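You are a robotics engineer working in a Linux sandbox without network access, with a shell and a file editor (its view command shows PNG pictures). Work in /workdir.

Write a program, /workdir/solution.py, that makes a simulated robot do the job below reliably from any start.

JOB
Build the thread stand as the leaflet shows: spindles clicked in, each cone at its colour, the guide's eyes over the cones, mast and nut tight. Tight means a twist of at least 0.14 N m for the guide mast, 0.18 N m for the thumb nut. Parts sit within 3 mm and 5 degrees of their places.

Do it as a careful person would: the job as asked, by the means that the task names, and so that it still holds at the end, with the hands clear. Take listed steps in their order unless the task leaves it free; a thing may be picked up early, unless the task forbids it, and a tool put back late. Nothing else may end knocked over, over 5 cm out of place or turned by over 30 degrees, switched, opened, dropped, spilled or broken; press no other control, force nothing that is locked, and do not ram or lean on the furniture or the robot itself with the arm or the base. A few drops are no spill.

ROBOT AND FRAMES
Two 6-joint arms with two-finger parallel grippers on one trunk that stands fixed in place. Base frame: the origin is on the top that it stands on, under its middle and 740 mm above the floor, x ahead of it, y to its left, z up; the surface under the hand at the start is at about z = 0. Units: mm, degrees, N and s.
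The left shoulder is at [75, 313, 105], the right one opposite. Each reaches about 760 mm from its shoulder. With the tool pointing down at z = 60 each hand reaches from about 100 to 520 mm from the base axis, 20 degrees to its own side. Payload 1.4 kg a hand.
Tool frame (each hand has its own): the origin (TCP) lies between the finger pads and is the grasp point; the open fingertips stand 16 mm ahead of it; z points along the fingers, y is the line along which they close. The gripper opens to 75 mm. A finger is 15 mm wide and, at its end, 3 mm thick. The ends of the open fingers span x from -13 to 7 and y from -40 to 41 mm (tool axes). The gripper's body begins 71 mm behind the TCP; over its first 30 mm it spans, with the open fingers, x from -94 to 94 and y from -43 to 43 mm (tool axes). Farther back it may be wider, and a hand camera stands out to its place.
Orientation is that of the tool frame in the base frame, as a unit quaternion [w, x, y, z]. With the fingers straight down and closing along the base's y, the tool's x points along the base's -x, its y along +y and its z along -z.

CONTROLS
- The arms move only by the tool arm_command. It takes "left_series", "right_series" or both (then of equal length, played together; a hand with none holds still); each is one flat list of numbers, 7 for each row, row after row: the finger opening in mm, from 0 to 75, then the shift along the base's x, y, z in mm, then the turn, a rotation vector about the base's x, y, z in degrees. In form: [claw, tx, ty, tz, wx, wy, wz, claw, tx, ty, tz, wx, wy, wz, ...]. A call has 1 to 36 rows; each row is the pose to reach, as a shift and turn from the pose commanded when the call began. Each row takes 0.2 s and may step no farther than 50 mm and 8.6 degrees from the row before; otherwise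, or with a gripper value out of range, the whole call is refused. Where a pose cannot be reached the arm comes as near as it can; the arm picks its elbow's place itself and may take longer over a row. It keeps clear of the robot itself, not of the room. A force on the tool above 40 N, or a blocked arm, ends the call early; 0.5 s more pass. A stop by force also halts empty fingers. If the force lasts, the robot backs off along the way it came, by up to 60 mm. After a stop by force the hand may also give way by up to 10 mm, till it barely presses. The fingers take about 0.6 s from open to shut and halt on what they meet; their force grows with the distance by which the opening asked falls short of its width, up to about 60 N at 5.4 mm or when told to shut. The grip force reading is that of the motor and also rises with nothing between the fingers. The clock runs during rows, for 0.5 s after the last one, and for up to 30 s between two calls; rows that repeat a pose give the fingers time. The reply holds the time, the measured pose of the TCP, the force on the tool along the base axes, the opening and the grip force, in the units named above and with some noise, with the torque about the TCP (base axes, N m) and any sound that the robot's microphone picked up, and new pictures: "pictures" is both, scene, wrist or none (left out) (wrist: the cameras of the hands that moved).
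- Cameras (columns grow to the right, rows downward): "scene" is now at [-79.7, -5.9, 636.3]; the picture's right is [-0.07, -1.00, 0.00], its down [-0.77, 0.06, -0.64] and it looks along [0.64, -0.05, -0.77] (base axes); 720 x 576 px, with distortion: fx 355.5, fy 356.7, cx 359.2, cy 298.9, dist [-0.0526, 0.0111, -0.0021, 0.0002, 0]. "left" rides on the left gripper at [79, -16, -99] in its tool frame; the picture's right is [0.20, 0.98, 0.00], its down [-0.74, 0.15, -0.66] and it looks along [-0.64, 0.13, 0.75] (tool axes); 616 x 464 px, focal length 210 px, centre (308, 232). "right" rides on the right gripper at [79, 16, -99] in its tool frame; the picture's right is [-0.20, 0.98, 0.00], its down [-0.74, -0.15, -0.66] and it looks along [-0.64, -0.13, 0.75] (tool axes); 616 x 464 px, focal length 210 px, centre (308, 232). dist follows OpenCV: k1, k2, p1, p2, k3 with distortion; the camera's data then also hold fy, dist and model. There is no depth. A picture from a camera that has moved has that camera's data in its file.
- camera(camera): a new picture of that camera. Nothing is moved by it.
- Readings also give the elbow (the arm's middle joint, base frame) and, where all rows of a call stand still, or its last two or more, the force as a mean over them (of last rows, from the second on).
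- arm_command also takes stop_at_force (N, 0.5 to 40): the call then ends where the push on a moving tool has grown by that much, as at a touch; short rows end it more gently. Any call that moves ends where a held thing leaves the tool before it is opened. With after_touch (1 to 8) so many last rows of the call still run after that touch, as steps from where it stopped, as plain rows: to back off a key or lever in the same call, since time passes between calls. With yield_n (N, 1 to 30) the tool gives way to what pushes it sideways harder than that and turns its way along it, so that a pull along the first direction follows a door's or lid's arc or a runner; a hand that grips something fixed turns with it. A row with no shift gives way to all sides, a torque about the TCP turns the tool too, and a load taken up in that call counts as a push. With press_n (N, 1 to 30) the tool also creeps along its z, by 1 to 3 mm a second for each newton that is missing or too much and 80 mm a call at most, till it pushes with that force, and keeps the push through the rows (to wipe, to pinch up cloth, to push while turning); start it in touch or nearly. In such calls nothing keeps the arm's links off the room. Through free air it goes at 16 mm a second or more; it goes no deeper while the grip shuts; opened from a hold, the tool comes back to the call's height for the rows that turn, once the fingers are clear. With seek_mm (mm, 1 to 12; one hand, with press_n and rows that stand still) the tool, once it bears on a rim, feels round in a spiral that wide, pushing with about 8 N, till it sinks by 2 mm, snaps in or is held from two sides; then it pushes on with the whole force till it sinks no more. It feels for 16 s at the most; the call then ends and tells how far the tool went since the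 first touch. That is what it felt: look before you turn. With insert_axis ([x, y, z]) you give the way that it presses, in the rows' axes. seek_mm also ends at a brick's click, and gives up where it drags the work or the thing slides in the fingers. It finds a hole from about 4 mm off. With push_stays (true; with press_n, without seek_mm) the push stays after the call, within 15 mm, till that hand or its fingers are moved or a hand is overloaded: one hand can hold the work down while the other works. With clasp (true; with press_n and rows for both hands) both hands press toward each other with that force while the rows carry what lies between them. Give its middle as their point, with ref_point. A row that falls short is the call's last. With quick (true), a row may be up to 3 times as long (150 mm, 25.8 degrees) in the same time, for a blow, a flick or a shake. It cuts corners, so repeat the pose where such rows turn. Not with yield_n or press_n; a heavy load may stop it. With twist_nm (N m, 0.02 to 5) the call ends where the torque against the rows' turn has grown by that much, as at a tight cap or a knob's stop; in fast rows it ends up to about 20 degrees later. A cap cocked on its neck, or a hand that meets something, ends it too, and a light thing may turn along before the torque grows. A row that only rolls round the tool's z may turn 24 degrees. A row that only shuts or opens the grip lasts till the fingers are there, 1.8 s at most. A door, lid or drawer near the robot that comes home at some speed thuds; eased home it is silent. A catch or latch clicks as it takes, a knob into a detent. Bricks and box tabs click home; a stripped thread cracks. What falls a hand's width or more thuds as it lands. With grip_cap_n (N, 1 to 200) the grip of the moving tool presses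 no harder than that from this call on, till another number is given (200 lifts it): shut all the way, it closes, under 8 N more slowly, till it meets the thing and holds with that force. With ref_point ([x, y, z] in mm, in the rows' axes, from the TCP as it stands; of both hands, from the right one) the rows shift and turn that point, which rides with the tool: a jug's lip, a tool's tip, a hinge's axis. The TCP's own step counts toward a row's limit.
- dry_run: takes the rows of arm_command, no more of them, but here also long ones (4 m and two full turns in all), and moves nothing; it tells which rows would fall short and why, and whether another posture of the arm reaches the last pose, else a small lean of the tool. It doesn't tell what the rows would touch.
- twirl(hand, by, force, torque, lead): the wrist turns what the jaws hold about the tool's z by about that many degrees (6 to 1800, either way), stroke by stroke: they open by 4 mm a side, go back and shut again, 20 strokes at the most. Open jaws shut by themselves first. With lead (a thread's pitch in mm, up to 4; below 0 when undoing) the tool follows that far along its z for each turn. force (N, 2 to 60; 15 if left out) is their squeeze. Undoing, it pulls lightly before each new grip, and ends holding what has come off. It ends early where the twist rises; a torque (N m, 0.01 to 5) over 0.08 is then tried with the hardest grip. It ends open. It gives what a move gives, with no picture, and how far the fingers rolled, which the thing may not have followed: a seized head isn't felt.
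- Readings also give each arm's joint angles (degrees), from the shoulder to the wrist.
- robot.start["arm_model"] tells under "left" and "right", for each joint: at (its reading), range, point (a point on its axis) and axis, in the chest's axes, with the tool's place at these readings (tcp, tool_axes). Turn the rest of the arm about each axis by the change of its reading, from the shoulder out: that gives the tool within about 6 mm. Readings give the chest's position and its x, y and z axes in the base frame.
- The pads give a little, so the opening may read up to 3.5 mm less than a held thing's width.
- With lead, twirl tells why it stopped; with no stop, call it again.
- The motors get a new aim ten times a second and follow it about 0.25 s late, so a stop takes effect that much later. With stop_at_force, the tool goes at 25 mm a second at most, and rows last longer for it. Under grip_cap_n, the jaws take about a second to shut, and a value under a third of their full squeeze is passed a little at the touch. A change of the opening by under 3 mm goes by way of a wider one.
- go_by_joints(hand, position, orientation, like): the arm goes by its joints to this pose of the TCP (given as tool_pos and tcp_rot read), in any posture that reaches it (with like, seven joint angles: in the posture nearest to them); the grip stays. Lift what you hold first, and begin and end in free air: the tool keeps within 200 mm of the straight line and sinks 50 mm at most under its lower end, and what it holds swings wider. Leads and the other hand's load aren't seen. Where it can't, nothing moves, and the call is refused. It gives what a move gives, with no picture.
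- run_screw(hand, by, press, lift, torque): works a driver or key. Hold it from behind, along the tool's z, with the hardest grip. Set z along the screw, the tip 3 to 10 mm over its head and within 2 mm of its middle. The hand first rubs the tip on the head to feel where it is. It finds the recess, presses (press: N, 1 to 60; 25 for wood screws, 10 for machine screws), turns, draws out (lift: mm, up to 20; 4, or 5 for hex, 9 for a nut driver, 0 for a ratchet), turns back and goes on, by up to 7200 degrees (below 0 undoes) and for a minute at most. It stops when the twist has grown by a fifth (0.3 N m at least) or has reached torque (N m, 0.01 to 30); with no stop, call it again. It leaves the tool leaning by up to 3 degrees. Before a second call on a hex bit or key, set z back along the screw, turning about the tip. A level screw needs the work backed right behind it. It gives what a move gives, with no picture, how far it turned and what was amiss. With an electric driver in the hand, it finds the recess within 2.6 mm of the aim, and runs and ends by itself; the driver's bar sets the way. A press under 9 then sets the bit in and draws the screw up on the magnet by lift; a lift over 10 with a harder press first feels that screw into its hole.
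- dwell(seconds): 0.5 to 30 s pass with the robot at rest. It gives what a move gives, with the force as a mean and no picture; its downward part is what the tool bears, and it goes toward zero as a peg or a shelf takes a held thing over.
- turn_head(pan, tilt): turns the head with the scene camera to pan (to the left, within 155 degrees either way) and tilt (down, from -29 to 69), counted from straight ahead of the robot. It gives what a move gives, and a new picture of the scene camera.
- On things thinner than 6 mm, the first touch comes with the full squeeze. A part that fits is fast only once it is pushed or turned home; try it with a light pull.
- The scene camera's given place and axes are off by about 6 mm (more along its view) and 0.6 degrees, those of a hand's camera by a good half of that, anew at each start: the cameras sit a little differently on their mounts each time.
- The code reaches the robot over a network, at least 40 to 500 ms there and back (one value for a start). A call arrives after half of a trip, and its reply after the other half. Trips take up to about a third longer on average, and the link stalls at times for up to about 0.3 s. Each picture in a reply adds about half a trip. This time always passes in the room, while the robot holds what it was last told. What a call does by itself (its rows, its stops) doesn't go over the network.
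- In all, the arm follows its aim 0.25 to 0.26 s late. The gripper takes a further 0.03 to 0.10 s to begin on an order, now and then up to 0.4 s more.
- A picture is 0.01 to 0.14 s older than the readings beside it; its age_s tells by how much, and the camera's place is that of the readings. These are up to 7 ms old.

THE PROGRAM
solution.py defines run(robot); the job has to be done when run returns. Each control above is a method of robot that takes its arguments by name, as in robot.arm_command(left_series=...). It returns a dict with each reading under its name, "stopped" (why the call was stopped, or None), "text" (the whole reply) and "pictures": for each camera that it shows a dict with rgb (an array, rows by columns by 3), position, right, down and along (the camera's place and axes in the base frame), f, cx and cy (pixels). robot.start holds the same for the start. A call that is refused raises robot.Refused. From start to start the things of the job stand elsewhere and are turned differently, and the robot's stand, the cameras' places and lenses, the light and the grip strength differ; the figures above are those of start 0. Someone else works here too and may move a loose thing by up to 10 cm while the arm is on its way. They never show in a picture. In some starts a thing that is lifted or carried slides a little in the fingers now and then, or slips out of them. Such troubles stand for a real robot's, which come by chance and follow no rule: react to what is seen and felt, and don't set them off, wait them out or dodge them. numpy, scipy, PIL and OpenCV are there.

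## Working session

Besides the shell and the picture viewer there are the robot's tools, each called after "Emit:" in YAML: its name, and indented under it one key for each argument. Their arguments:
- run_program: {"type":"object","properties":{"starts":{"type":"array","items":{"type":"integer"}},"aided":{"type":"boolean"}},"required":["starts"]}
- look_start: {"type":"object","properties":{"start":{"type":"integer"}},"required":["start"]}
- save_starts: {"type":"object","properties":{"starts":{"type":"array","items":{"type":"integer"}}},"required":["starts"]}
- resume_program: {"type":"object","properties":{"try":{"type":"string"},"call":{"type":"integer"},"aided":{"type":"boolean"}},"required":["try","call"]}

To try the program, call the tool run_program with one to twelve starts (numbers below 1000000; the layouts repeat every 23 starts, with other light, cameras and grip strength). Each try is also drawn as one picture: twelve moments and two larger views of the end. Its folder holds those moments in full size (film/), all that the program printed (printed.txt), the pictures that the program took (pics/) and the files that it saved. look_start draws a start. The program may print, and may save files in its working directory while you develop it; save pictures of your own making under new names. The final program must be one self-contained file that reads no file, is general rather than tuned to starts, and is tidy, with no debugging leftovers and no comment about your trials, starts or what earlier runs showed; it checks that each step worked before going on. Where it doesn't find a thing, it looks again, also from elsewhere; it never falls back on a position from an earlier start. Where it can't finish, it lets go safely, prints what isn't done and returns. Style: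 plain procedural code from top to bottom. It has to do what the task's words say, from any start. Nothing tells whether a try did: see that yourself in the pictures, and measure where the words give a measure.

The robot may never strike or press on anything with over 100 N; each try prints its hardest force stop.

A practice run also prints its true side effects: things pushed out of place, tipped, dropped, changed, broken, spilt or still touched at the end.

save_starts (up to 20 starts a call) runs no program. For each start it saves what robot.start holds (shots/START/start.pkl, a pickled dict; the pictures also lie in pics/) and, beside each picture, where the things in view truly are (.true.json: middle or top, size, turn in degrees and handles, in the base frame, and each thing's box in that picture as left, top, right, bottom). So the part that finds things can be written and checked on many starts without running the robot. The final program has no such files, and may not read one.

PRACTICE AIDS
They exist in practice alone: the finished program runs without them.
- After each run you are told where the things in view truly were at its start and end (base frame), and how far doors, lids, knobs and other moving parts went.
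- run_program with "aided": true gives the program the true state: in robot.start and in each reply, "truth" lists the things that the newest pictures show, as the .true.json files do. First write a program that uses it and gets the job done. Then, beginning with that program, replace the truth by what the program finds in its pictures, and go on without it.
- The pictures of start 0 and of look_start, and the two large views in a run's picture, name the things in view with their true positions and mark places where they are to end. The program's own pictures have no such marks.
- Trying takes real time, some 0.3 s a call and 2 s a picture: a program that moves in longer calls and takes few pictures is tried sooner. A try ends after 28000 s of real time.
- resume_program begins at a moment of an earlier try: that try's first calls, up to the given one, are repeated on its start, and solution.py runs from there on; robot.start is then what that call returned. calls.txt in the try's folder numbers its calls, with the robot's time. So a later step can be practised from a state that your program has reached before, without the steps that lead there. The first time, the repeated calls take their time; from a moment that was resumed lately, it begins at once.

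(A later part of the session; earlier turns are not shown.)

```bash
cd /workdir; cat src/p1*.py src/p2*.py
```

```text
"""Builds the thread stand: mast, spindles, felt pads, adapters, cones, guide and thumb nut.

Every part is a known solid whose outline is fitted in the pictures. One Kalman filter holds the
places of the parts together with the errors of the arms and cameras, so each look also calibrates.
Lengths are in mm and angles in radians unless a name says otherwise.
"""
import cv2
import numpy as np
from scipy.spatial.transform import Rotation

# ------------------------------------------------------------------ geometry

DEG = np.pi / 180
UP = np.array([0.0, 0.0, 1.0])
norm = np.linalg.norm


def rot_x(angle):
    c, s = np.cos(angle), np.sin(angle)
    return np.array([[1, 0, 0], [0, c, -s], [0, s, c]])


def rot_y(angle):
    c, s = np.cos(angle), np.sin(angle)
    return np.array([[c, 0, s], [0, 1, 0], [-s, 0, c]])


def rot_z(angle):
    c, s = np.cos(angle), np.sin(angle)
    return np.array([[c, -s, 0], [s, c, 0], [0, 0, 1]])


def turn(vector):
    return cv2.Rodrigues(np.array(vector, float))[0]


def turn_vector(matrix):
    return Rotation.from_matrix(matrix).as_rotvec()


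def chain(outer, inner):
    """A pose is (position, rotation matrix); this puts inner into the frame that holds outer."""
    return outer[0] + outer[1] @ inner[0], outer[1] @ inner[1]


def invert(pose):
    return -pose[0] @ pose[1], pose[1].T


def raised(pose, height):
    return pose[0] + height * UP, pose[1]


def wrap(angle, period=2 * np.pi):
    return (angle + period / 2) % period - period / 2


def heading(matrix):
    return np.arctan2(matrix[1, 0], matrix[0, 0])


def lean(pose):
    return np.arccos(np.clip(pose[1][2, 2], -1, 1))


def ramp(value, low, high):
    return np.clip((value - low) / (high - low), 0, 1)


# ------------------------------------------------------------------ the arms

SIDE = {"left": 1.0, "right": -1.0}
OTHER = {"left": "right", "right": "left"}
SHOULDER = {hand: np.array([60.0, 300 * side, 105.0]) for hand, side in SIDE.items()}
UPPER_ARM = np.array([0.0, 0.0, 264.0])
FOREARM = np.array([-60.0, 0.0, 245.0])
WRIST = np.array([0.0, 0.0, 74.0])
TOOL = np.array([43.9, 0.0, 166.3])
JOINT_LOW = np.array([-145, -85, 26, -88, -88, -118]) * DEG
JOINT_HIGH = np.array([145, 115, 172, 88, 88, 118]) * DEG
CAMERA_AXES = Rotation.from_matrix([[0.2030, -0.7386, -0.6428], [0.9792, 0.1531, 0.1333],
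                                    [0.0, -0.6565, 0.7543]]).as_matrix()
MOUNT = {hand: (np.array([78.5, -16.1 * side, -99.5]),
                np.diag([1, side, 1]) @ CAMERA_AXES @ np.diag([side, 1, 1])) for hand, side in SIDE.items()}


def links(hand, joints):
    """The poses of upper arm, forearm, wrist and tool."""
    swing = rot_z(joints[0])
    upper = SHOULDER[hand] + 20 * swing[:, 0], swing @ rot_y(joints[1])
    fore = chain(upper, (UPPER_ARM, rot_y(joints[2])))
    wrist = chain(fore, (FOREARM, rot_y(joints[3])))
    palm = chain(wrist, (WRIST, rot_x(joints[4]) @ rot_z(joints[5])))
    return upper, fore, wrist, (palm[0] + palm[1] @ TOOL, palm[1])


def forward(hand, joints):
    return links(hand, joints)[3]


def inverse(hand, pose):
    """The joint angles for a tool pose; beyond the reach they lie outside the joints' ranges."""
    palm = pose[0] - pose[1] @ TOOL - SHOULDER[hand]
    swing = np.arctan2(palm[1], palm[0])
    axes = rot_z(-swing) @ pose[1]
    pitch = np.arctan2(axes[0, 2], axes[2, 2]) % (2 * np.pi)
    out = np.hypot(palm[0], palm[1]) - 20 - WRIST[2] * np.sin(pitch)
    high = palm[2] - WRIST[2] * np.cos(pitch)
    first, second = UPPER_ARM[2], np.hypot(FOREARM[0], FOREARM[2])
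    bend = np.arccos(min(max((out ** 2 + high ** 2 - first ** 2 - second ** 2) / (2 * first * second), -1), 1))
    shoulder = np.arctan2(out, high) - np.arctan2(second * np.sin(bend), first + second * np.cos(bend))
    elbow = bend + np.arctan2(-FOREARM[0], FOREARM[2])
    return np.array([swing, shoulder, elbow, pitch - shoulder - elbow,
                     -np.arcsin(min(max(axes[1, 2], -1), 1)), np.arctan2(axes[1, 0], axes[1, 1])])


def joint_margin(joints):
    return min((joints - JOINT_LOW).min(), (JOINT_HIGH - joints).min())


def weight_torques(joints):
    """Roughly what the arm's own weight puts on each joint, in N m."""
    pitch = joints[1] + joints[2] + joints[3]
    wrist = 1.9 * np.sin(pitch)
    elbow = wrist + 5.2 * np.sin(joints[1] + joints[2] - 14 * DEG)
    aside = np.sin(joints[4]) * np.cos(pitch)
    return np.array([0, elbow + 8.4 * np.sin(joints[1]), elbow, wrist, 0.2 * aside + 0.2 * np.tanh(4 * aside), 0])


def balls_along(start, end, radius, spacing):
    count = int(norm(np.subtract(end, start)) / spacing) + 2
    return np.c_[np.linspace(start, end, count), np.full(count, radius)]


FINGER_BALLS = np.vstack([balls_along((back + r, r, z), (6.5 - r, r, z), r, 1.5 * r) for z, back, r in (
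    (14, -5, 2), (10, -9, 2.2), (5, -14, 2.8), (-1, -20, 3.5), (-9, -28, 5), (-19, -40, 7), (-32, -60, 9),
    (-52, -95, 13))] + [balls_along((-84, 29, -60), (-22, 29, -60), 12, 16)])
BODY_BALLS = np.vstack([balls_along((x, -38, -80), (x, 38, -80), 11, 13) for x in (-10, -28, -46, -65, -84)]
                       + [balls_along((x, -30, -65), (x, 30, -65), 8, 12) for x in (-20, -42, -64, -86)]
                       + [balls_along((-48, 0, -105), (-44, 0, -170), 36, 25),
                          balls_along((-15, -4, -116), (75, -15, -108), 5, 9), [[85, -17, -106, 17]]])


def hand_balls(hand, gap):
    """Balls (x, y, z, radius) in the tool's frame: those of the gripper's body and camera, and those of its fingers."""
    finger = FINGER_BALLS + [0, gap / 2, 0, 0]
    return BODY_BALLS * [1, SIDE[hand], 1, 1], np.vstack([finger, finger * [1, -1, 1, 1]])


def placed(pose, balls):
    return np.c_[balls[:, :3] @ pose[1].T + pose[0], balls[:, 3]]


LINK_BALLS = (np.vstack([balls_along((0, 0, 30), (0, 0, 200), 38, 35), [[0, 0, 225, 50], [0, 0, 264, 52]]]),
              np.vstack([balls_along((-60, 0, 40), FOREARM, 38, 35), [[-25, 0, 20, 48]]]),
              np.array([[0, 0, 0, 45], [0, 0, 45, 40], [-62, 0, 74, 42], [-50, 0, 35, 35]], float))


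# ------------------------------------------------------------------ the parts

COLOURS = ("red", "blue", "green", "yellow")
CORNERS = np.array([[1, 1, 0], [1, -1, 0], [-1, -1, 0], [-1, 1, 0]], float)
PLATE_TOP = 17.0
PLATE_HALF = 104.8
HOLES = 56.0 * CORNERS
DOTS = 89.3 * CORNERS
RACK_TOP = 20.0
RACK_HALF = np.array([88.0, 22.0, RACK_TOP / 2])
RACK_HOLES = {f"spindle {k}": np.array([44.0 * k - 66, 0, 0]) for k in range(4)}
PIN = 11.0
PART_KINDS = {**{colour: colour for colour in COLOURS}, "guide": "guide",
              **{f"{kind} {k}": kind for kind in ("pad", "adapter") for k in range(4)},
              "nut": "nut", "mast": "mast", "rack": "rack", **{name: "spindle" for name in RACK_HOLES}}


def solid(colour, profile, rounding=0.0, creases=(), at=(0, 0, 0), axes=np.eye(3)):
    """A turned body. Its profile of (radius, height) runs out along the bottom, up, and in along the top.

    A body without a colour takes up room, but is not looked for in the pictures.
    """
    return dict(colour=colour, profile=np.array(profile, float), rounding=rounding, creases=creases,
                pose=(np.array(at, float), axes))


def drum(radius, bottom, top):
    return [(0, bottom), (radius, bottom), (radius, top), (0, top)]


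def washer(inner, outer, top):
    return [(inner, 0), (outer, 0), (outer, top), (inner, top), (inner, 0)]


def cone_shape(colour):
    return [solid("grey", [(0, 0), (27.6, 0), (27.2, 8), (0, 8)], 0.8),
            solid(colour, [(0, 8), (27.2, 8), (20.4, 95), (0, 95)], 1),
            solid("grey", [(0, 95), (13, 95), (11.9, 105), (8.85, 105), (8.85, 95)], 0.6, creases=(3,))]


SHAPES = {
    "plate": [solid(None, drum(4, 0, 13))] + [solid(None, drum(11, -PLATE_TOP, -2), at=at) for at in [*HOLES, *DOTS]],
    "rack": [solid(None, drum(18, -RACK_TOP, -2), at=at) for at in RACK_HOLES.values()],
    "mast": [solid("steel", [(0, 0), (17, 0), (10, 14), (7, 14), (7, 145), (14, 145), (14, 165), (2.5, 165),
                             (2.5, 191), (0, 191)], 0.8)],
    "spindle": [solid("steel", [(0, 0), (3, 0), (4.8, 2.5), (4.8, PIN), (6, PIN), (6, 103.5), (4, 106), (0, 106)], 0.5)],
    "pad": [solid("dark", washer(6.3, 28, 10), 0.8, creases=(3,))],
    "adapter": [solid("dark", [(6.3, 0), (17.4, 0), (17.4, 8.5), (12.9, 34), (6.3, 34), (6.3, 0)], 1, creases=(4,))],
    "guide": [solid("dark", washer(3.1, 15.8, 16), 0.8, creases=(3,))]
             + [solid("light", washer(3.1, 7.9, 4), 1, at=at) for at in HOLES]
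             + [solid(None, drum(2, 15, 70), at=2 * UP, axes=rot_z(angle * DEG) @ rot_y(90 * DEG))
                for angle in (45, 135, 225, 315)],
    "nut": [solid("brass", [(0, 0), (8.8, 0), (8.8, 12), (15.1, 12), (15.1, 24), (0, 24)], 1.7)],
    **{colour: cone_shape(colour) for colour in COLOURS},
}
RESTING_LEANS_DEG = {"rack": [0], "mast": [0, 91], "spindle": [90], "pad": [0], "adapter": [0, 99, 180], "guide": [0, 180],
                     "nut": [0, 62, 90, 180], **{colour: [0, 94.5] for colour in COLOURS}}


def frusta_of(shape):
    """Rows of (foot x y z, axis x y z, length, foot radius, top radius) that fill a shape."""
    rows = []
    for body in shape:
        place, axes = body["pose"]
        for (r0, z0), (r1, z1) in zip(body["profile"], body["profile"][1:]):
            if z1 > z0:
                rows.append([*(place + z0 * axes[:, 2]), *axes[:, 2], z1 - z0, r0, r1])
    return np.array(rows)


FRUSTA = {kind: frusta_of(shape) for kind, shape in SHAPES.items()}
MIDDLE = {kind: (rows[:, 2] + rows[:, 5] * rows[:, 6]).max() / 2 * UP for kind, rows in FRUSTA.items()}


def frusta_at(kind, pose):
    rows = FRUSTA[kind]
    return np.c_[rows[:, :3] @ pose[1].T + pose[0], rows[:, 3:6] @ pose[1].T, rows[:, 6:]]


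def middle_of(kind, pose):
    return pose[0] + pose[1] @ MIDDLE[kind]


def standing_on(kind, spot, axes):
    """The pose of a part so turned that has its middle over a spot and its lowest point at the spot's height."""
    rows = frusta_at(kind, (np.zeros(3), axes))
    slant = norm(rows[:, 3:5], axis=1)
    lowest = (rows[:, 2] + np.minimum(-rows[:, 7] * slant, rows[:, 5] * rows[:, 6] - rows[:, 8] * slant)).min()
    return spot - np.r_[(axes @ MIDDLE[kind])[:2], lowest], axes


# ------------------------------------------------------------------ what is believed

BELIEF = {"mean": np.zeros(0), "cov": np.zeros((0, 0)), "slots": {}}
PARTS = {}
LOST = {}
ARMS = {}
ARM_SPREAD = np.r_[np.array([1.0, 1.2, 1.5, 2.5, 3.0, 2.0]) * DEG,        # zero error of each joint
                   np.array([0, 0.04, 0.04, 0.20, 0.6, 0]) * DEG,         # its give for each N m
                   np.array([0.06, 0.03, 0.02, 0.04, 0.06, 0.06]) * DEG,  # its play
                   2, 2, 6, np.full(3, 0.35 * DEG),                       # the camera's seat
                   3, 3, 3, np.array([1.2, 1.2, 0.1]) * DEG]              # the arm's footing
ARM_MEAN = np.r_[np.zeros(6), np.array([0, 0.06, 0.02, 0.35, 1.2, 0]) * DEG,
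                 np.array([-0.13, -0.04, 0, -0.03, -0.06, -0.09]) * DEG, np.zeros(12)]
POSTURE_SPREAD = np.array([0.08, 0.1, 0.1, 0.2, 0.2, 0.15]) * DEG


def believe(name, spread, mean=0.0):
    """Starts the unknowns of this name afresh, independent of all others."""
    if name not in BELIEF["slots"]:
        BELIEF["slots"][name] = len(BELIEF["mean"]) + np.arange(len(spread))
        BELIEF["mean"] = np.pad(BELIEF["mean"], (0, len(spread)))
        BELIEF["cov"] = np.pad(BELIEF["cov"], (0, len(spread)))
    slot = BELIEF["slots"][name]
    BELIEF["mean"][slot] = mean
    BELIEF["cov"][slot] = BELIEF["cov"][:, slot] = 0
    BELIEF["cov"][slot, slot] = np.square(spread)


def doubt(name, modes, keep=1.0):
    """Widens the belief in some unknowns; each column of modes is one way in which they may have changed."""
    slot = BELIEF["slots"][name]
    BELIEF["mean"][slot] *= keep
    BELIEF["cov"][slot] *= keep
    BELIEF["cov"][:, slot] *= keep
    BELIEF["cov"][np.ix_(slot, slot)] += modes @ modes.T


def value(name):
    return BELIEF["mean"][BELIEF["slots"][name]]


def pose_spread(sideways, height, tilt_deg, yaw_deg):
    return np.array([sideways, sideways, height, tilt_deg * DEG, tilt_deg * DEG, yaw_deg * DEG])


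def about(pivot, spread):
    """The modes of a pose that may shift, and turn about a pivot that is given from its origin."""
    modes = np.eye(6)
    modes[:3, 3:] = np.cross(pivot, np.eye(3)).T
    return modes * spread


def start_belief():
    BELIEF.update(mean=np.zeros(0), cov=np.zeros((0, 0)), slots={})
    PARTS.clear()
    LOST.clear()
    believe("scene", np.r_[3.5, 3.5, 9, np.full(3, 0.45 * DEG)])
    for hand in SIDE:
        believe(hand, ARM_SPREAD, ARM_MEAN)
        believe(hand + " posture", POSTURE_SPREAD)
        ARMS[hand] = dict(joints=None, slack=np.zeros(6), gap=75.0)


def note_joints(hand, joints):
    """Takes in a new reading: the play shifts sides, and what held for the last posture fades."""
    arm = ARMS[hand]
    if arm["joints"] is not None:
        change = joints - arm["joints"]
        arm["slack"] = np.clip(arm["slack"] + change / (0.2 * DEG), -1, 1)
        keep = np.exp(-norm(change) / (40 * DEG) - 0.05 * min(norm(change) / DEG, 1))
        doubt(hand + " posture", np.diag(POSTURE_SPREAD) * np.sqrt(1 - keep ** 2), keep)
    arm["joints"] = joints


def note_reply(reply):
    for hand, side in SIDE.items():
        if hand + "_tool_pos" in reply:
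            read = np.delete(reply[hand + "_joint angles"], 2) - [0, 0, 0, 0, 90, 0]
            by_joints = forward(hand, read * [-side, 1, 1, 1, -side, -side] * DEG)[1]
            axes = Rotation.from_quat(np.roll(reply[hand + "_tcp_rot"], -1)).as_matrix()
            axes = turn(0.3 * turn_vector(by_joints @ axes.T)) @ axes
            note_joints(hand, inverse(hand, (np.array(reply[hand + "_tool_pos"], float), axes)))
            ARMS[hand].update(gap=reply[hand + "_finger_gap"], force=np.array(reply[hand + "_wrist_force"]),
                              torque=np.array(reply[hand + "_wrist_torque"]))


def joint_error(hand, joints):
    """How far the links truly stand from what the motors read."""
    errors = value(hand)
    return (errors[:6] + errors[6:12] * weight_torques(joints) + errors[12:18] * ARMS[hand]["slack"]
            + value(hand + " posture"))


def footing(hand):
    error = value(hand)[24:]
    axes = turn(error[3:])
    return SHOULDER[hand] + error[:3] - axes @ SHOULDER[hand], axes


def pose_at(hand, joints):
    """Where the tool truly is when the motors read these angles."""
    return chain(footing(hand), forward(hand, joints + joint_error(hand, joints)))


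def joints_for(hand, pose):
    """What the motors read when the tool truly is at this pose."""
    joints = inverse(hand, chain(invert(footing(hand)), pose))
    return joints - joint_error(hand, joints - joint_error(hand, joints))


def tool_pose(hand):
    return pose_at(hand, ARMS[hand]["joints"])


def arm_balls(hand, joints, gap):
    """Balls that fill the upper arm, forearm, wrist, gripper and fingers: five arrays in the base frame."""
    foot = footing(hand)
    poses = [chain(foot, pose) for pose in links(hand, joints + joint_error(hand, joints))]
    return [placed(pose, balls) for pose, balls in zip(poses + poses[3:], LINK_BALLS + hand_balls(hand, gap))]


def camera_seat(hand):
    error = value(hand)[18:24]
    return chain(MOUNT[hand], (error[:3], turn(error[3:])))


def camera_pose(view):
    name = view["camera"]
    if name == "scene":
        return chain(view["given"], (value(name)[:3], turn(value(name)[3:])))
    return chain(pose_at(name, view["joints"]), camera_seat(name))


def set_part(name, kind, pose, spread, holder=None, pivot=0.0):
    """Puts a part at a pose in the base frame, or in the frame of the hand, plate or rack that holds it."""
    PARTS.setdefault(name, {}).update(kind=kind, pose=pose, holder=holder, misses=0, unsure=False)
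    believe(name, np.zeros(6))
    doubt(name, about(pose[1] @ (pivot * UP), spread))


def forget(name):
    """The part is no longer where it was; only that place is kept, to search around it."""
    LOST[name] = middle_of(PARTS[name]["kind"], part_pose(name)) * [1, 1, 0]
    del PARTS[name]


def racked():
    """The spindles that have not left the rack."""
    return [name for name in RACK_HOLES if (PARTS[name]["holder"] == "rack" if name in PARTS else name not in LOST)]


def own_pose(name):
    (place, axes), error = PARTS[name]["pose"], value(name)
    return place + error[:3], turn(error[3:]) @ axes


def frame_of(holder):
    if holder is None:
        return np.zeros(3), np.eye(3)
    return tool_pose(holder) if holder in SIDE else part_pose(holder)


def part_pose(name):
    return chain(frame_of(PARTS[name]["holder"]), own_pose(name))


def sensitivity(pose_of, names):
    """How a pose (shift, turn) depends on the unknowns of these parts, arms and cameras."""
    base = pose_of()
    rows = np.zeros((6, len(BELIEF["mean"])))
    names = [name for name in names if name]
    for name in set(names + [hand + " posture" for hand in names if hand in SIDE]):
        for index in BELIEF["slots"][name]:
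            BELIEF["mean"][index] += 1e-4
            place, axes = pose_of()
            BELIEF["mean"][index] -= 1e-4
            change = axes @ base[1].T
            rows[:, index] = np.r_[place - base[0], change[2, 1], change[0, 2], change[1, 0]] / 1e-4
    return rows


def hand_over(name, holder):
    """From now on the part rides with this hand or the plate or, with None, stays where it is."""
    def pose_of():
        return chain(invert(frame_of(holder)), part_pose(name))
    slot = BELIEF["slots"][name]
    mapping = np.eye(len(BELIEF["mean"]))
    mapping[slot] = sensitivity(pose_of, [name, holder, PARTS[name]["holder"]])
    PARTS[name].update(pose=pose_of(), holder=holder)
    BELIEF["mean"][slot] = 0
    BELIEF["cov"] = mapping @ BELIEF["cov"] @ mapping.T


def fuse(rows, information, pull):
    """The Kalman step for a measurement of rows @ unknowns, given in information form."""
    cross = BELIEF["cov"] @ rows.T
    gain = cross @ np.linalg.inv(np.eye(len(rows)) + information @ rows @ cross)
    BELIEF["mean"] += gain @ pull
    cov = BELIEF["cov"] - gain @ information @ cross.T
    BELIEF["cov"] = (cov + cov.T) / 2
```

```bash
cd /workdir; cat src/p3*.py
```

```text
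# ------------------------------------------------------------------ pictures

TINTS = ("steel", "grey", "dark", "light", "brass") + COLOURS
WOOD = {}
POSTS = np.array([[0, 0, 0, *UP, 90, 52, 40], [0, 0, 60, -0.28, 0, 0.96, 300, 24, 24]]
                 + [[*SHOULDER[hand][:2], 0, *UP, 135, 46, 46] for hand in SIDE]
                 + [[SHOULDER[hand][0], SHOULDER[hand][1] + aside, 0, *UP, 4, 50, 50] for hand in SIDE for aside in (-70, 70)])
SAMPLES = np.random.default_rng(0).standard_normal((1500, 6))
NEAR_FINGER = np.array([(6, 0, 16), (6, 3, 16), (-4, 0, 16), (6, 26, -60), (6, 2, -60), (-48, 0, -22),
                        (-70, 0, -60), (-14, 38, -66)], float)
PALM_CORNERS = np.array([(x, y * half, z) for y in (-1, 1) for x, half, z in (
    (2, 46, -72), (2, 46, -90), (-14, 46, -58), (-94, 46, -54), (-40, 56, -90), (-14, 40, -150))], float)


def project(view, local):
    """Pixels of points given in the camera's frame."""
    depth = np.maximum(local[..., 2], 5)
    x, y = local[..., 0] / depth, local[..., 1] / depth
    if view["dist"].any():
        k1, k2, p1, p2 = view["dist"][:4]
        r2 = np.minimum(x * x + y * y, 4)
        scale = 1 + r2 * (k1 + k2 * r2) + 2 * p1 * y + 2 * p2 * x
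        x, y = x * scale + p2 * r2, y * scale + p1 * r2
    lens = view["lens"]
    return np.stack([x * lens[0, 0] + lens[0, 2], y * lens[1, 1] + lens[1, 2]], -1)


def pixels_of(view, points):
    eye, axes = camera_pose(view)
    return project(view, (points - eye) @ axes)


def points_at_height(view, pixels, height):
    """Where the pixels' rays come down to a height; far away for rays that do not."""
    eye, axes = camera_pose(view)
    flat = cv2.undistortPoints(np.array(pixels, float).reshape(-1, 1, 2), view["lens"], view["dist"])[:, 0]
    rays = np.c_[flat, np.ones(len(flat))] @ axes.T
    return eye + rays * (abs(eye[2] - height) / np.maximum(-rays[:, 2:], 1e-3))


def on_table(points):
    return (points[:, 0] > 20) & (points[:, 0] < 700) & (points[:, 1] > -720) & (points[:, 1] < 900)


def robot_mask(view):
    """The pixels that the robot itself fills, and the picture's rim."""
    mask = np.ones(view["rgb"].shape[:2], np.uint8)
    mask[4:-4, 4:-4] = 0
    eye, axes = camera_pose(view)
    for hand, arm in ARMS.items():
        if hand == view["camera"]:
            seat = camera_seat(hand)
            finger = NEAR_FINGER + [0, arm["gap"] / 2, 0]
            for corners in (finger, finger * [1, -1, 1], PALM_CORNERS):
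                hull = cv2.convexHull(project(view, (corners - seat[0]) @ seat[1]).round().astype(np.int32))
                cv2.fillConvexPoly(mask, hull, 1)
                cv2.polylines(mask, [hull], True, 1, 4)
        else:
            balls = np.vstack(arm_balls(hand, arm["joints"], arm["gap"]))
            local = (balls[:, :3] - eye) @ axes
            for pixel, at, radius in zip(project(view, local), local, balls[:, 3]):
                if at[2] > max(60, 0.45 * norm(at)):
                    cv2.circle(mask, pixel.astype(int), int(view["lens"][0, 0] * radius * norm(at) / at[2] ** 2 + 2), 1, -1)
    return mask > 0


def tint_maps(light, red, warm):
    """How much each pixel looks like each of TINTS, from its brightness and hue relative to the wood."""
    def near(centre_red, centre_warm, inner, outer):
        return ramp(np.hypot(red - centre_red, warm - centre_warm), outer, inner)
    grey = near(-0.16, -0.3, 0.12, 0.29)
    dark = np.maximum(grey, ramp(light, -0.8, -1.3) * near(-0.1, -0.2, 0.3, 0.45)) * ramp(light, 0.05, -0.55)
    return np.stack([0 * grey, grey, dark, grey * ramp(light, -0.7, 0), near(0.17, 0.6, 0.28, 0.52),
                     near(1.1, -0.2, 0.45, 0.9), near(-0.65, -0.9, 0.33, 0.62), near(-0.85, 0.2, 0.32, 0.62),
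                     near(-0.02, 0.75, 0.28, 0.58)])


def edge_maps(tones):
    """The strength, from 0 to 1, of an edge across each of eight directions."""
    tones = tones * np.float32([1, 1.3, 1.3])
    across, down = (cv2.Sobel(tones, cv2.CV_32F, dx, 1 - dx, scale=1 / 8) for dx in (1, 0))
    xx, xy, yy = (across * across).sum(-1), (across * down).sum(-1), (down * down).sum(-1)
    maps = []
    for angle in np.arange(8) * np.pi / 8:
        c, s = float(np.cos(angle)), float(np.sin(angle))
        strength = c * c * xx + 2 * c * s * xy + s * s * yy
        maps.append(strength / (strength + 0.05 ** 2 + 4 * (xx + yy - strength)))
    return np.stack(maps)


def make_view(camera, picture):
    """A picture with its camera's data and the maps that the fits work on."""
    axes = Rotation.from_matrix(np.transpose([picture["right"], picture["down"], picture["along"]])).as_matrix()
    view = dict(camera=camera, given=(np.array(picture["position"], float), axes),
                dist=np.array(picture.get("dist", np.zeros(5)), float),
                rgb=cv2.GaussianBlur(np.float32(picture["rgb"]), (0, 0), 0.6),
                lens=np.array([[picture["f"], 0, picture["cx"] - 0.5],
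                               [0, picture.get("fy", picture["f"]), picture["cy"] - 0.5], [0, 0, 1]]))
    if camera in SIDE:
        view["joints"] = inverse(camera, chain(view["given"], invert(MOUNT[camera])))
        note_joints(camera, view["joints"])
    view["hidden"] = robot_mask(view)
    logs = np.log(view["rgb"] + 12)
    tones = np.dstack([logs.mean(-1), logs[..., 0] - logs[..., 1], logs[..., 1] - logs[..., 2]])
    rows, columns = np.array(np.nonzero(~view["hidden"][::6, ::6])) * 6
    table = tones[rows, columns][on_table(points_at_height(view, np.c_[columns, rows], 0))]
    table = table[(abs(table[:, 1] - 0.2) < 0.15) & (abs(table[:, 2] - 0.38) < 0.17)]
    if len(table) > 300:
        WOOD[camera] = np.median(table, 0)
    view["tones"] = tones - WOOD.get(camera, np.float32([4.9, 0.17, 0.32]))
    view["tints"] = tint_maps(*cv2.split(view["tones"]))
    view["edges"] = edge_maps(tones)
    return view


# ------------------------------------------------------------------ outlines

def ring(radius, spacing):
    count = max(int(2 * np.pi * radius / spacing), 10)
    angles = np.arange(count) * (2 * np.pi / count)
    return np.array([np.cos(angles), np.sin(angles), 0 * angles]).T


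def marks(points, along, outward, tint):
    """Outline samples: rows of (point, direction of the edge, outward direction, tint inside)."""
    rows = np.empty((len(points), 10))
    rows[:, :3], rows[:, 3:6], rows[:, 6:9], rows[:, 9] = points, along, outward, TINTS.index(tint)
    return rows


def moved_marks(pose, rows):
    return np.c_[rows[:, :3] @ pose[1].T + pose[0], rows[:, 3:6] @ pose[1].T, rows[:, 6:9] @ pose[1].T, rows[:, 9]]


def body_outline(body, eye, spacing):
    """The rims and flanks of a turned body that stand out for an eye given in the body's frame."""
    profile, tint, rounding = body["profile"], body["colour"], body["rounding"]
    steps = np.diff(profile, axis=0)
    normals = steps[:, ::-1] * [1, -1] / norm(steps, axis=1)[:, None]
    found = []
    for index in range(1, len(profile) - 1):
        before, after = normals[index - 1], normals[index]
        if before[0] * after[1] - before[1] * after[0] > 0:
            corner = profile[index] - rounding * (before + after) / (1 + before @ after)
            spokes = ring(corner[0], spacing)
            sight = np.c_[spokes @ eye, np.full(len(spokes), eye[2])] - corner
            faces = (sight @ before > 0).astype(int) + (sight @ after > 0)
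            across = sight[:, ::-1] * [1, -1]
            outward = np.where(faces[:, None] == 1, across * (across @ (before + after))[:, None], before + after)
            outward = (spokes * outward[:, :1] + UP * outward[:, 1:]) / norm(outward, axis=1)[:, None]
            rows = marks(spokes * corner[0] + UP * corner[1] + rounding * outward, spokes @ rot_z(np.pi / 2), outward, tint)
            rows[faces == 2, 9] = TINTS.index("steel")
            found.append(rows[(faces == 1) | ((faces == 2) & (index in body["creases"]))])
    for (radius, height), step, normal in zip(profile, steps, normals):
        if step[1] > 2:
            cosine = (radius - normal[1] * (eye[2] - height) / normal[0]) / max(norm(eye[:2]), 1e-6)
            count = int(norm(step) / spacing) + 1
            flank = [radius, height] + step * (np.arange(count)[:, None] + 0.5) / count
            for sign in (-1, 1) if abs(cosine) < 1 else ():
                spoke = rot_z(np.arctan2(eye[1], eye[0]) + sign * np.arccos(cosine))[:, 0]
                plane = np.array([spoke, UP])
                found.append(marks(flank @ plane, step @ plane / norm(step), normal @ plane, tint))
    return np.vstack(found)


def disc_outline(centre, radius, spacing, tint):
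    spokes = ring(radius, 0.7 * spacing)
    return marks(centre + radius * spokes, spokes @ rot_z(np.pi / 2), spokes, tint)


def far_edges(half, eye, spacing, tint):
    """Those edges of a block's top face behind which the eye sees the table."""
    found = []
    for quarter in range(4):
        (outward, along, _), reach, length = rot_z(quarter * np.pi / 2).T, half[quarter % 2], half[1 - quarter % 2]
        if eye @ outward < reach:
            stations = np.arange(-0.86 * length, 0.86 * length, 2.5 * spacing)[:, None]
            found.append(marks(reach * outward + stations * along, along, outward, tint))
    return found


def shape_outline(kind, eye, spacing):
    """The outline of a part in its own frame; the rack's takes in the spindles that stand in it."""
    if kind == "plate":
        found = far_edges([PLATE_HALF] * 2, eye, spacing, "light")
        for hole, dot, colour in zip(HOLES, DOTS, PARTS["plate"]["colours"]):
            found += [disc_outline(hole, 4.9, spacing, "dark"), disc_outline(dot, 10.3, spacing, colour)]
    elif kind == "rack":
        found = far_edges(RACK_HALF, eye, spacing, "steel")
        for name, hole in RACK_HOLES.items():
            foot = hole - PIN * UP
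            found.append(moved_marks((foot, np.eye(3)), shape_outline("spindle", eye - foot, 1.5 * spacing))
                         if name in racked() else disc_outline(hole, 5.2, spacing, "steel"))
    else:
        found = [moved_marks(body["pose"], body_outline(body, (eye - body["pose"][0]) @ body["pose"][1], spacing))
                 for body in SHAPES[kind] if body["colour"]]
    rows = np.vstack(found)
    return rows[~blocked(eye, rows[:, :3], FRUSTA[kind], -0.6)]


def blocked(eye, points, frusta, margin):
    """Whether the line from each point to the eye passes through one of the frusta, grown by a margin."""
    if not len(frusta):
        return np.zeros(len(points), bool)
    rays, starts = eye - points, points[:, None] - frusta[:, :3]
    axis, length, foot, top = frusta[:, 3:6], frusta[:, 6], frusta[:, 7], frusta[:, 8]
    level, climb = (starts * axis).sum(-1), rays @ axis.T + 1e-9
    ends = (-margin - level) / climb, (length + margin - level) / climb
    first, last = np.maximum(np.minimum(*ends), 0), np.minimum(np.maximum(*ends), 1)
    radius, growth = foot + margin + (top - foot) / length * level, (top - foot) / length * climb
    a = (rays ** 2).sum(-1)[:, None] - climb ** 2 - growth ** 2
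    b = (starts * rays[:, None]).sum(-1) - level * climb - radius * growth
    c = (starts ** 2).sum(-1) - level ** 2 - radius ** 2
    least = np.min([t * (a * t + 2 * b) + c for t in (first, last, np.clip(-b / (a + 1e-9), first, last))], 0)
    return ((least < 0) & (first < last)).any(1)


def whole_outline(view, kind, pose, pitch):
    """A part's outline, sampled every few pixels: points, their outward directions in the picture, and tints."""
    eye, axes = camera_pose(view)
    local_eye = (eye - pose[0]) @ pose[1]
    rows = moved_marks(pose, shape_outline(kind, local_eye, pitch * norm(local_eye - MIDDLE[kind]) / view["lens"][0, 0]))
    local = (rows[:, :3] - eye) @ axes
    pixels = project(view, local)
    normals = (project(view, local + 0.1 * rows[:, 3:6] @ axes) - pixels)[:, ::-1] * [1, -1]
    normals *= np.sign(((project(view, local + 0.1 * rows[:, 6:9] @ axes) - pixels) * normals).sum(1))[:, None]
    normals /= norm(normals, axis=1)[:, None] + 1e-12
    return rows[:, :3], normals, rows[:, 9].astype(int)


def outline(view, kind, pose, others, pitch=2.5):
    """That much of an outline as nothing hides, and what share of the whole it is."""
    eye, axes = camera_pose(view)
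    points, normals, tints = whole_outline(view, kind, pose, pitch)
    local = (points - eye) @ axes
    shown = ~lookup(view["hidden"][None], 0, project(view, local)) & (local[:, 2] > 25)
    shown[shown] = ~blocked(eye, points[shown], others, 1.0)
    return points[shown], normals[shown], tints[shown], shown.sum() / max(len(shown), 1)


def lookup(maps, layers, pixels):
    columns = np.clip(pixels[..., 0] + 0.5, 0, maps.shape[2] - 1).astype(int)
    rows = np.clip(pixels[..., 1] + 0.5, 0, maps.shape[1] - 1).astype(int)
    return maps[layers, rows, columns]


def match(view, pixels, normals, tints, reach=1.5):
    """How well each outline sample lies on an edge that has the part's colour on its inner side."""
    directions = np.round(np.arctan2(normals[:, 1], normals[:, 0]) * 8 / np.pi).astype(int) % 8
    edge = lookup(view["edges"], directions, pixels)
    inside = lookup(view["tints"], tints, pixels - reach * normals)
    outside = lookup(view["tints"], tints, pixels + reach * normals)
    return np.where(tints == 0, edge, 0.5 * edge * (0.3 + 0.7 * inside) + 0.5 * (inside - 0.8 * outside))


def standing_frusta(*without):
    """All that is known to stand about or be held, as frusta."""
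    return np.vstack([frusta_at(part["kind"], part_pose(name)) for name, part in PARTS.items() if name not in without]
                     + [POSTS])


# ------------------------------------------------------------------ fitting a part to a picture

def pixel_rates(view, points, centre):
    """The points' pixels, and how these move with a shift of the part and a turn about its centre."""
    pixels = pixels_of(view, points)
    moves = [np.tile(unit, (len(points), 1)) for unit in np.eye(3)] + [np.cross(unit, points - centre) for unit in np.eye(3)]
    return pixels, (pixels_of(view, points + 1e-4 * np.array(moves)) - pixels) / 1e-4


def nudged(pose, change):
    return pose[0] + change[:3], turn(change[3:]) @ pose[1]


def edge_offsets(view, pixels, normals, width):
    """How far along its normal each sample lies from the likeliest edge, and how clear that edge is."""
    steps = np.arange(-5, 5.1, 0.5)
    lines = pixels[:, None] + normals[:, None] * steps[:, None]
    aside = normals[:, None, ::-1] * [0.8, -0.8]
    shades = sum(cv2.remap(view["rgb"], np.float32(lines + k * aside), None, cv2.INTER_CUBIC) for k in (-1, 0, 1)) / 3
    slope = norm(shades[:, 2:] - shades[:, :-2], axis=2) / (norm(shades, axis=2).mean(1)[:, None] + 25)
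    before, middle, after = slope[:, :-2], slope[:, 1:-1], slope[:, 2:]
    merit = np.sqrt(middle) * (middle >= before) * (middle > after) * np.exp(-0.5 * (steps[2:-2] / width) ** 2)
    best = np.arange(len(pixels)), merit.argmax(1)
    bend = np.minimum(before[best] - 2 * middle[best] + after[best], -1e-9)
    offsets = steps[2:-2][best[1]] + np.clip(0.25 * (before[best] - after[best]) / bend, -0.25, 0.25)
    return offsets, ramp(middle[best], 0.02, 0.09) * (merit[best] > 0)


def rough_fits(view, kind, pose, others, root):
    """A few poses, in units of the prior's spread, at which the outline matches best."""
    points, normals, tints, _ = outline(view, kind, pose, others, 4)
    if len(points) < 6:
        return []
    pixels, rates = pixel_rates(view, points, pose[0])
    rates = np.float32(root.T @ rates.reshape(6, -1))
    span = np.sqrt((rates ** 2).sum() / len(points))
    seeds, scale = np.zeros((1, 6)), 1.3
    while span * scale > 0.8:
        count = len(SAMPLES) if span > 3 else 300
        trials = np.vstack([seeds, seeds[np.arange(count) % len(seeds)] + scale * SAMPLES[:count]])
        moves = (np.float32(trials) @ rates).reshape(len(trials), -1, 2)
        scores = match(view, np.float32(pixels) + moves, np.float32(normals), tints).mean(1) - 0.004 * (trials ** 2).sum(1)
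        seeds = []
        while len(seeds) < 6 and scores.max() > -1:
            best = scores.argmax()
            seeds.append(trials[best])
            scores[((moves - moves[best]) ** 2).sum(2).mean(1) < 1.5 ** 2] = -1
        seeds, scale = np.array(seeds), scale / 2.5
    return list(seeds[:3])


def fine_fit(view, kind, pose, others, root, guess):
    """Slides the outline onto the picture's edges, from a guess in units of the prior's spread."""
    for width in (2.0, 1.5, 1.2):
        trial = nudged(pose, root @ guess)
        points, normals, tints, share = outline(view, kind, trial, others)
        if len(points) < 10:
            return None
        pixels, rates = pixel_rates(view, points, trial[0])
        offsets, clear = edge_offsets(view, pixels, normals, width)
        design = np.c_[(rates * normals).sum(2).T @ root, np.full(len(points), 0.15 if tints.any() else 0.35)]
        wanted = offsets + design[:, :6] @ guess
        misses = offsets
        for _ in range(4):
            weights = clear / (1 + (misses / (0.4 * width)) ** 2) ** 2 / (0.45 ** 2 + 0.05 ** 2 * len(points))
            information = design.T @ (design * weights[:, None])
            pull = design.T @ (weights * wanted)
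            solution = np.linalg.solve(information + np.eye(7), pull)
            misses = wanted - design @ solution
        guess = solution[:6]
    swell = information[:6, 6] / (information[6, 6] + 1)
    return dict(guess=guess, share=share, count=len(points), pose=nudged(pose, root @ guess),
                information=information[:6, :6] - np.outer(swell, information[6, :6]), pull=pull[:6] - swell * pull[6],
                snug=float(np.mean(np.minimum(2 * clear, 1) / (1 + (misses / 0.8) ** 4))),
                score=float(match(view, pixels, normals, tints).mean()))


def evidence(fit, cov):
    """The log likelihood of a fit under a prior of this covariance."""
    spread = np.eye(6) + cov @ fit["information"]
    return (fit["pull"] @ np.linalg.solve(spread, cov @ fit["pull"]) - np.linalg.slogdet(spread)[1]) / 2


def best_fit(view, kind, pose, others, firm, slide=np.zeros((6, 1))):
    """The likeliest fit of a part whose pose has the covariance firm, unless it has slid in the modes of slide."""
    root = np.linalg.cholesky(firm + slide @ slide.T)
    whiten = np.linalg.inv(root)
    guesses = rough_fits(view, kind, pose, others, root) + [np.zeros(6)] * bool(slide.any())
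    fits = list(filter(None, (fine_fit(view, kind, pose, others, root, guess) for guess in guesses)))
    for fit in fits:
        slid = evidence(fit, np.eye(6)) > evidence(fit, whiten @ firm @ whiten.T) + 6
        fit.update(whiten=whiten, slid=slid, merit=fit["snug"] + fit["score"] - 0.008 * norm(fit["guess"]) ** 2 - 0.03 * slid)
    return max(fits, key=lambda fit: fit["merit"], default=None)


def measure(view, name, least=0.45, loose=np.zeros((6, 1)), learn=True):
    """Fits a part to a picture and takes the fit in. True: seen, False: not there, None: not in view.

    The part may have slid in the modes of loose; the fit itself tells whether it has.
    """
    part, pose, camera = PARTS[name], part_pose(name), camera_pose(view)
    others = standing_frusta(name, *(racked() if name == "rack" else ()))
    points, _, _, share = outline(view, part["kind"], pose, others)
    if len(points) < 12 or share < 0.15:
        return None
    rows = sensitivity(lambda: chain(camera, chain(invert(camera_pose(view)), part_pose(name))),
                       [name, view["camera"], part["holder"]])
    blur = np.diag(pose_spread(0.05 + 0.12 * norm(pose[0] - camera[0]) / view["lens"][0, 0], 0.2, 0.08, 0.08) ** 2)
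    fit = best_fit(view, part["kind"], pose, others, rows @ BELIEF["cov"] @ rows.T + blur,
                   rows[:, BELIEF["slots"][name]] @ loose)
    if not fit:
        return None
    view.setdefault("fits", {})[name] = f"{fit['snug']:.2f}/{fit['score']:.2f}/{share:.1f}/{norm(fit['guess']):.1f}" + " SLID" * bool(fit["slid"])  # dbg
    least -= 0.08 * (part["kind"] in ("spindle", "rack"))
    if fit["snug"] < least or (fit["score"] < 0.7 * least and fit["snug"] < 0.8) or norm(fit["guess"]) > 6:
        if share < 0.5:
            return None
        part["misses"] += 1
        return False
    part["misses"] = 0
    if learn and not part["unsure"]:
        doubt(name, loose * fit["slid"])
        soften = np.linalg.inv(np.eye(6) + fit["information"] @ fit["whiten"] @ blur @ fit["whiten"].T)
        fuse(fit["whiten"] @ rows, soften @ fit["information"], soften @ fit["pull"])
    return True
```

```bash
cd /workdir; cat src/p4*.py
```

```text
# ------------------------------------------------------------------ finding things on the table

BOXES = {}
LEAFLET_HALF = 210
TABLE_GRID = np.mgrid[30:690:3, -670:860:3, 0:1].reshape(3, -1).T.astype(float)
KEY_SPOTS = {"pad": ("dark", [10]), "adapter": ("dark", [17]), "guide": ("dark", [8]), "nut": ("brass", [18]),
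             "mast": ("grey", [165]), "spindle": ("grey", [30, 85]), "rack": ("grey", [89]),
             **{colour: (colour, [40]) for colour in COLOURS}}
LEAST_SCORE = {"pad": 0.5, "adapter": 0.48, "guide": 0.45, "nut": 0.52, "mast": 0.48, "spindle": 0.45, "rack": 0.4,
               **{colour: 0.4 for colour in COLOURS}}
EMPTY_SPOTS = []


def find_plate(view):
    """Finds the square of four colour dots, and so the plate and which colour belongs where."""
    dots = []
    for colour in COLOURS:
        _, _, stats, centres = cv2.connectedComponentsWithStats(np.uint8(view["tints"][TINTS.index(colour)] > 0.5))
        places = points_at_height(view, centres, PLATE_TOP)
        dots.append(places[(stats[:, 4] > 12) & (stats[:, 4] < 220) & on_table(places)])
    best = None
    for choice in np.ndindex(*map(len, dots)):
        places = np.array([dot[index] for dot, index in zip(dots, choice)])
        spokes = (places - places.mean(0)) @ [1, 1j, 0]
        axes = rot_z(np.angle(-np.sum(spokes ** 4)) / 4)
        misses = norm((places - places.mean(0)) @ axes - DOTS[:, None], axis=2)
        if best is None or misses.min(1).max() < best[0]:
            best = misses.min(1).max(), (places.mean(0), axes), [COLOURS[index] for index in misses.argmin(1)]
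    if best is None or best[0] > 9:
        return False
    set_part("plate", "plate", best[1], pose_spread(12, 0.7, 0.05, 2))
    PARTS["plate"]["colours"] = best[2]
    return bool(measure(view, "plate"))


def find_leaflet(view):
    """Notes the leaflet's foot line behind the plate, so that the hands keep off it."""
    centre = part_pose("plate")[0]
    grid = np.mgrid[125:500:4, -330:331:10, 0:1].T[0] + [*centre[:2], 0]
    paper = lookup(view["tints"], TINTS.index("grey"), pixels_of(view, grid))
    runs = np.lib.stride_tricks.sliding_window_view(paper, 8, axis=1).min(2) > 0.4
    feet = grid[np.arange(len(grid)), runs.argmax(1)][runs.any(1)] - [0, centre[1], 0]
    inner = feet[abs(feet[:, 1]) < 150]
    if len(inner) > 15:
        slope = np.median((inner[8:, 0] - inner[:-8, 0]) / (inner[8:, 1] - inner[:-8, 1]))
        ahead = np.median(inner[:, 0] - slope * inner[:, 1])
        along, middles = feet[abs(feet[:, 0] - ahead - slope * feet[:, 1]) < 12, 1], np.arange(-120, 121, 5)
        counts = (abs(along - middles[:, None]) <= LEAFLET_HALF).sum(1)
        middles = middles[counts >= counts.max() - 1]
        axes = rot_z(-np.arctan(slope)) @ rot_y(12 * DEG)
        BOXES["leaflet"] = (([ahead, centre[1], 0] + axes @ [20, middles.mean(), 150], axes),
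                            np.array([22, LEAFLET_HALF + np.ptp(middles) / 2, 160]))


def unexplained(view, *without):
    """The pixels that neither the robot nor a known part fills."""
    mask = cv2.dilate(np.uint8(view["hidden"]), np.ones((9, 9), np.uint8))
    eye, axes = camera_pose(view)
    spokes = ring(1, 0.4)
    for row in standing_frusta(*without):
        rim = spokes[:, :2] @ np.linalg.svd(row[None, 3:6])[2][1:]
        local = (row[:3] + np.vstack([rim * row[7], rim * row[8] + row[3:6] * row[6]]) - eye) @ axes
        if local[:, 2].min() > 20:
            hull = cv2.convexHull(project(view, local).round().astype(np.int32))
            cv2.fillConvexPoly(mask, hull, 1)
            cv2.polylines(mask, [hull], True, 1, 3)
    return mask == 0


def scores_at(view, kind, places, axes, free):
    """How well the part's outline matches at each of many places; hidden stretches count a little against it.

    A few samples of the outline sort out the hopeless places first.
    """
    scores = np.zeros(len(places))
    cells = pixels_of(view, places) // (0.35 * view["lens"][0, 0]) @ [1000, 1]
    for cell in np.unique(cells):
        group = np.nonzero(cells == cell)[0]
        middle = places[group].mean(0)
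        whole = whole_outline(view, kind, (middle, axes), 3)
        for step in (len(whole[0]) // 14 + 1, 1):
            points, normals, tints = (column[::step] for column in whole)
            pixels = pixels_of(view, points + (places[group] - middle)[:, None])
            shown = lookup(free[None], 0, pixels)
            scores[group] = (match(view, pixels, normals, tints) * shown).sum(1) / (0.75 * shown.sum(1) + 0.25 * len(points) + 1)
            group = group[scores[group] > 0.25]
    return scores


def over_plate(places, margin=0.0):
    return abs((places - part_pose("plate")[0]) @ part_pose("plate")[1])[..., :2].max(-1) < PLATE_HALF + margin


def vacant_spots(view, name, without):
    """The spots in a camera's range at which a part may lie: on the table or, once it was lost, on the plate."""
    spots = TABLE_GRID[(view["camera"] == "scene") | (norm((TABLE_GRID - camera_pose(view)[0])[:, :2], axis=1) < 420)]
    free = ~over_plate(spots, 8) | (over_plate(spots, -8) & (name in LOST))
    if "leaflet" in BOXES:
        (middle, axes), half = BOXES["leaflet"]
        local = (spots - middle) @ axes
        free &= (local[:, 0] < -half[0] - 18) | (abs(local[:, 1]) > half[1] + local[:, 0])
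    for row in standing_frusta("plate", *without):
        if row[2] < 12 and row[5] > 0.9:
            free &= (spots[:, 0] - row[0]) ** 2 + (spots[:, 1] - row[1]) ** 2 > (row[7] + 5) ** 2
    return spots[free] + PLATE_TOP * over_plate(spots[free])[:, None] * UP


def candidates(view, name, spots, free):
    """For each way in which a part may rest, the few poses at which its outline matches a picture best.

    Only such poses are scored in which the part's first and last key spot show the right colour.
    """
    kind, chosen = PART_KINDS[name], []
    tint, heights = KEY_SPOTS[kind]
    keys = np.outer(heights, UP) + ([RACK_HOLES[spindle] for spindle in racked()] if kind == "rack" else 0)
    slack = np.ones((9, 9) if kind in COLOURS else (5, 5), np.uint8)
    shade = cv2.dilate(view["tints"][TINTS.index(tint)] * free, slack)[None] > 0.3
    for lean_deg in RESTING_LEANS_DEG[kind][:None if name in LOST else 1]:
        place, axes = standing_on(kind, np.zeros(3), rot_y(lean_deg * DEG))
        place -= (place + axes @ keys[0]) * [1, 1, 0]
        hits, found = spots[lookup(shade, 0, pixels_of(view, spots + place + axes @ keys[0]))], []
        span, step = {"rack": (360 if name in PARTS else 180, 3), "guide": (90, 3)}.get(kind, (360, 300 / MIDDLE[kind][2] if lean_deg % 180 else 360))
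        for spin in map(rot_z, np.arange(0, span, step) * DEG):
            places = hits + spin @ place
            places = places[lookup(shade, 0, pixels_of(view, places + spin @ axes @ keys[-1]))]
            scores = scores_at(view, kind, places, spin @ axes, free)
            found += [(scores[k], (places[k], spin @ axes)) for k in np.nonzero(scores > 0.6 * LEAST_SCORE[kind])[0]]
        best = []
        for _, pose in sorted(found, key=lambda entry: -entry[0])[:2000]:
            if len(best) < (20 if kind == "spindle" else 5) and all(norm(pose[0] - other[0]) > 20 or norm(pose[1] - other[1]) > 1.5 for other in best):
                best.append(pose)
        chosen += best
    if kind == "spindle" and "rack" in PARTS:
        chosen += [chain(part_pose("rack"), (hole - PIN * UP, np.eye(3))) for hole in RACK_HOLES.values()]
    return chosen


def one_sidedness(view, pose):
    """How unlike the two sides of a supposed spindle look, from 0 to 1; if they differ, it is rather the edge of something."""
    axis = pose[0] + np.outer(np.arange(10, 100, 8), pose[1][:, 2])
    across = np.cross(pose[1][:, 2], pose[0] - camera_pose(view)[0])
    sides = pixels_of(view, axis + np.outer([-14, 14], across / norm(across))[:, None])
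    return np.ptp(lookup(view["tints"], TINTS.index("grey"), sides).mean(1))


def missing():
    """The loose parts that were never found, were lost, or were not where they should be at the last look."""
    return [name for name in PART_KINDS if name not in racked() and (name != "rack" or racked())
            and (name not in PARTS or (PARTS[name]["misses"] and not PARTS[name]["holder"]))]


def locate(name, views, radius=np.inf):
    """Looks through some pictures for a part, around where it is expected, and takes the pose that suits them best."""
    kind, without, best = PART_KINDS[name], missing() + racked() * (name == "rack"), (-np.inf, None)
    if name in ("mast", "rack") and name not in LOST:
        masks = [unexplained(view, *without, *(set(PARTS) - {"mast", *RACK_HOLES})) for view in views]
    else:
        masks = [unexplained(view, *without) for view in views]
    expected = part_pose(name)[0] if name in PARTS else LOST.get(name, part_pose("plate")[0])
    others = standing_frusta(*without)
    notes = []  # dbg
    spots = vacant_spots(views[0], name, without)
    spots = spots[norm(spots - expected, axis=1) < radius + MIDDLE[kind][2]]
    for pose in [pose for view, free in zip(views, masks) for pose in candidates(view, name, spots, free)]:
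        middle, scores, snugs = middle_of(kind, pose), [], []
        modes = about(middle - pose[0], pose_spread(3, 0.3, 0.3, 3 + 10 * (kind in ("nut", "adapter"))))
        for view, free in zip(views, masks):
            fit = best_fit(view, kind, pose, others, modes @ modes.T) or dict(pose=pose, snug=0.0)
            pose = fit["pose"]
            scores.append(scores_at(view, kind, pose[0][None], pose[1], free)[0]
                          - (0.2 * one_sidedness(view, pose) if kind == "spindle" else 0))
            snugs.append(fit["snug"])
        score = np.mean(scores)
        if len(views) == 1:
            score -= 0.1 * sum(norm((middle - spot)[:2]) < 30 for spot in EMPTY_SPOTS)
        merit = score + 0.5 * np.mean(snugs) - norm(middle - expected) / 4000
        notes.append((round(float(merit), 2), round(float(score), 2), *middle[:2].round().astype(int).tolist(), round(lean(pose) / DEG), round(np.arctan2(*pose[1][1::-1, 2]) / DEG)))  # dbg
        if score > LEAST_SCORE[kind] and merit > best[0]:
            best = merit, pose
    dbg("find", name, views[0]["camera"], best[1] is not None, *sorted(notes)[::-1][:4])
    if best[1] is not None:
        note_found(name, best[1], views)


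def resting(kind, pose):
    """The pose in which a part would come to rest on the table or the plate."""
    tip = min(np.array(RESTING_LEANS_DEG[kind]) * DEG - lean(pose), key=abs)
    hinge, spot = np.cross(UP, pose[1][:, 2]), middle_of(kind, pose) * [1, 1, 0]
    return standing_on(kind, spot + PLATE_TOP * over_plate(spot) * UP, turn(tip * hinge / (norm(hinge) + 1e-9)) @ pose[1])


def note_found(name, pose, views):
    """Takes in a part that has turned up. One that was lost stays unsure until it has been seen from two sides."""
    kind = PART_KINDS[name]
    if kind == "spindle" and lean(pose) < 45 * DEG:
        set_part(name, kind, pose, pose_spread(2, 0.2, 2, 0), pivot=PIN)
    else:
        pose = resting(kind, pose)
        propped = name in LOST and over_plate(middle_of(kind, pose), 30)
        set_part(name, kind, pose, pose_spread(10, 0.1 + 4 * propped, 0.1 + 5 * propped, 4), pivot=MIDDLE[kind][2])
    for spindle in racked() if kind == "rack" else ():
        set_part(spindle, "spindle", (RACK_HOLES[spindle] - PIN * UP, np.eye(3)), pose_spread(0.3, 0.2, 0.2, 0), "rack", PIN)
    for view in views:
        measure(view, name, 0.35)
    PARTS[name].update(misses=0, unsure=name in LOST and len(views) < 2)


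def find_missing(view, names):
    for name in names:
        if name in missing():
            locate(name, [view])
```

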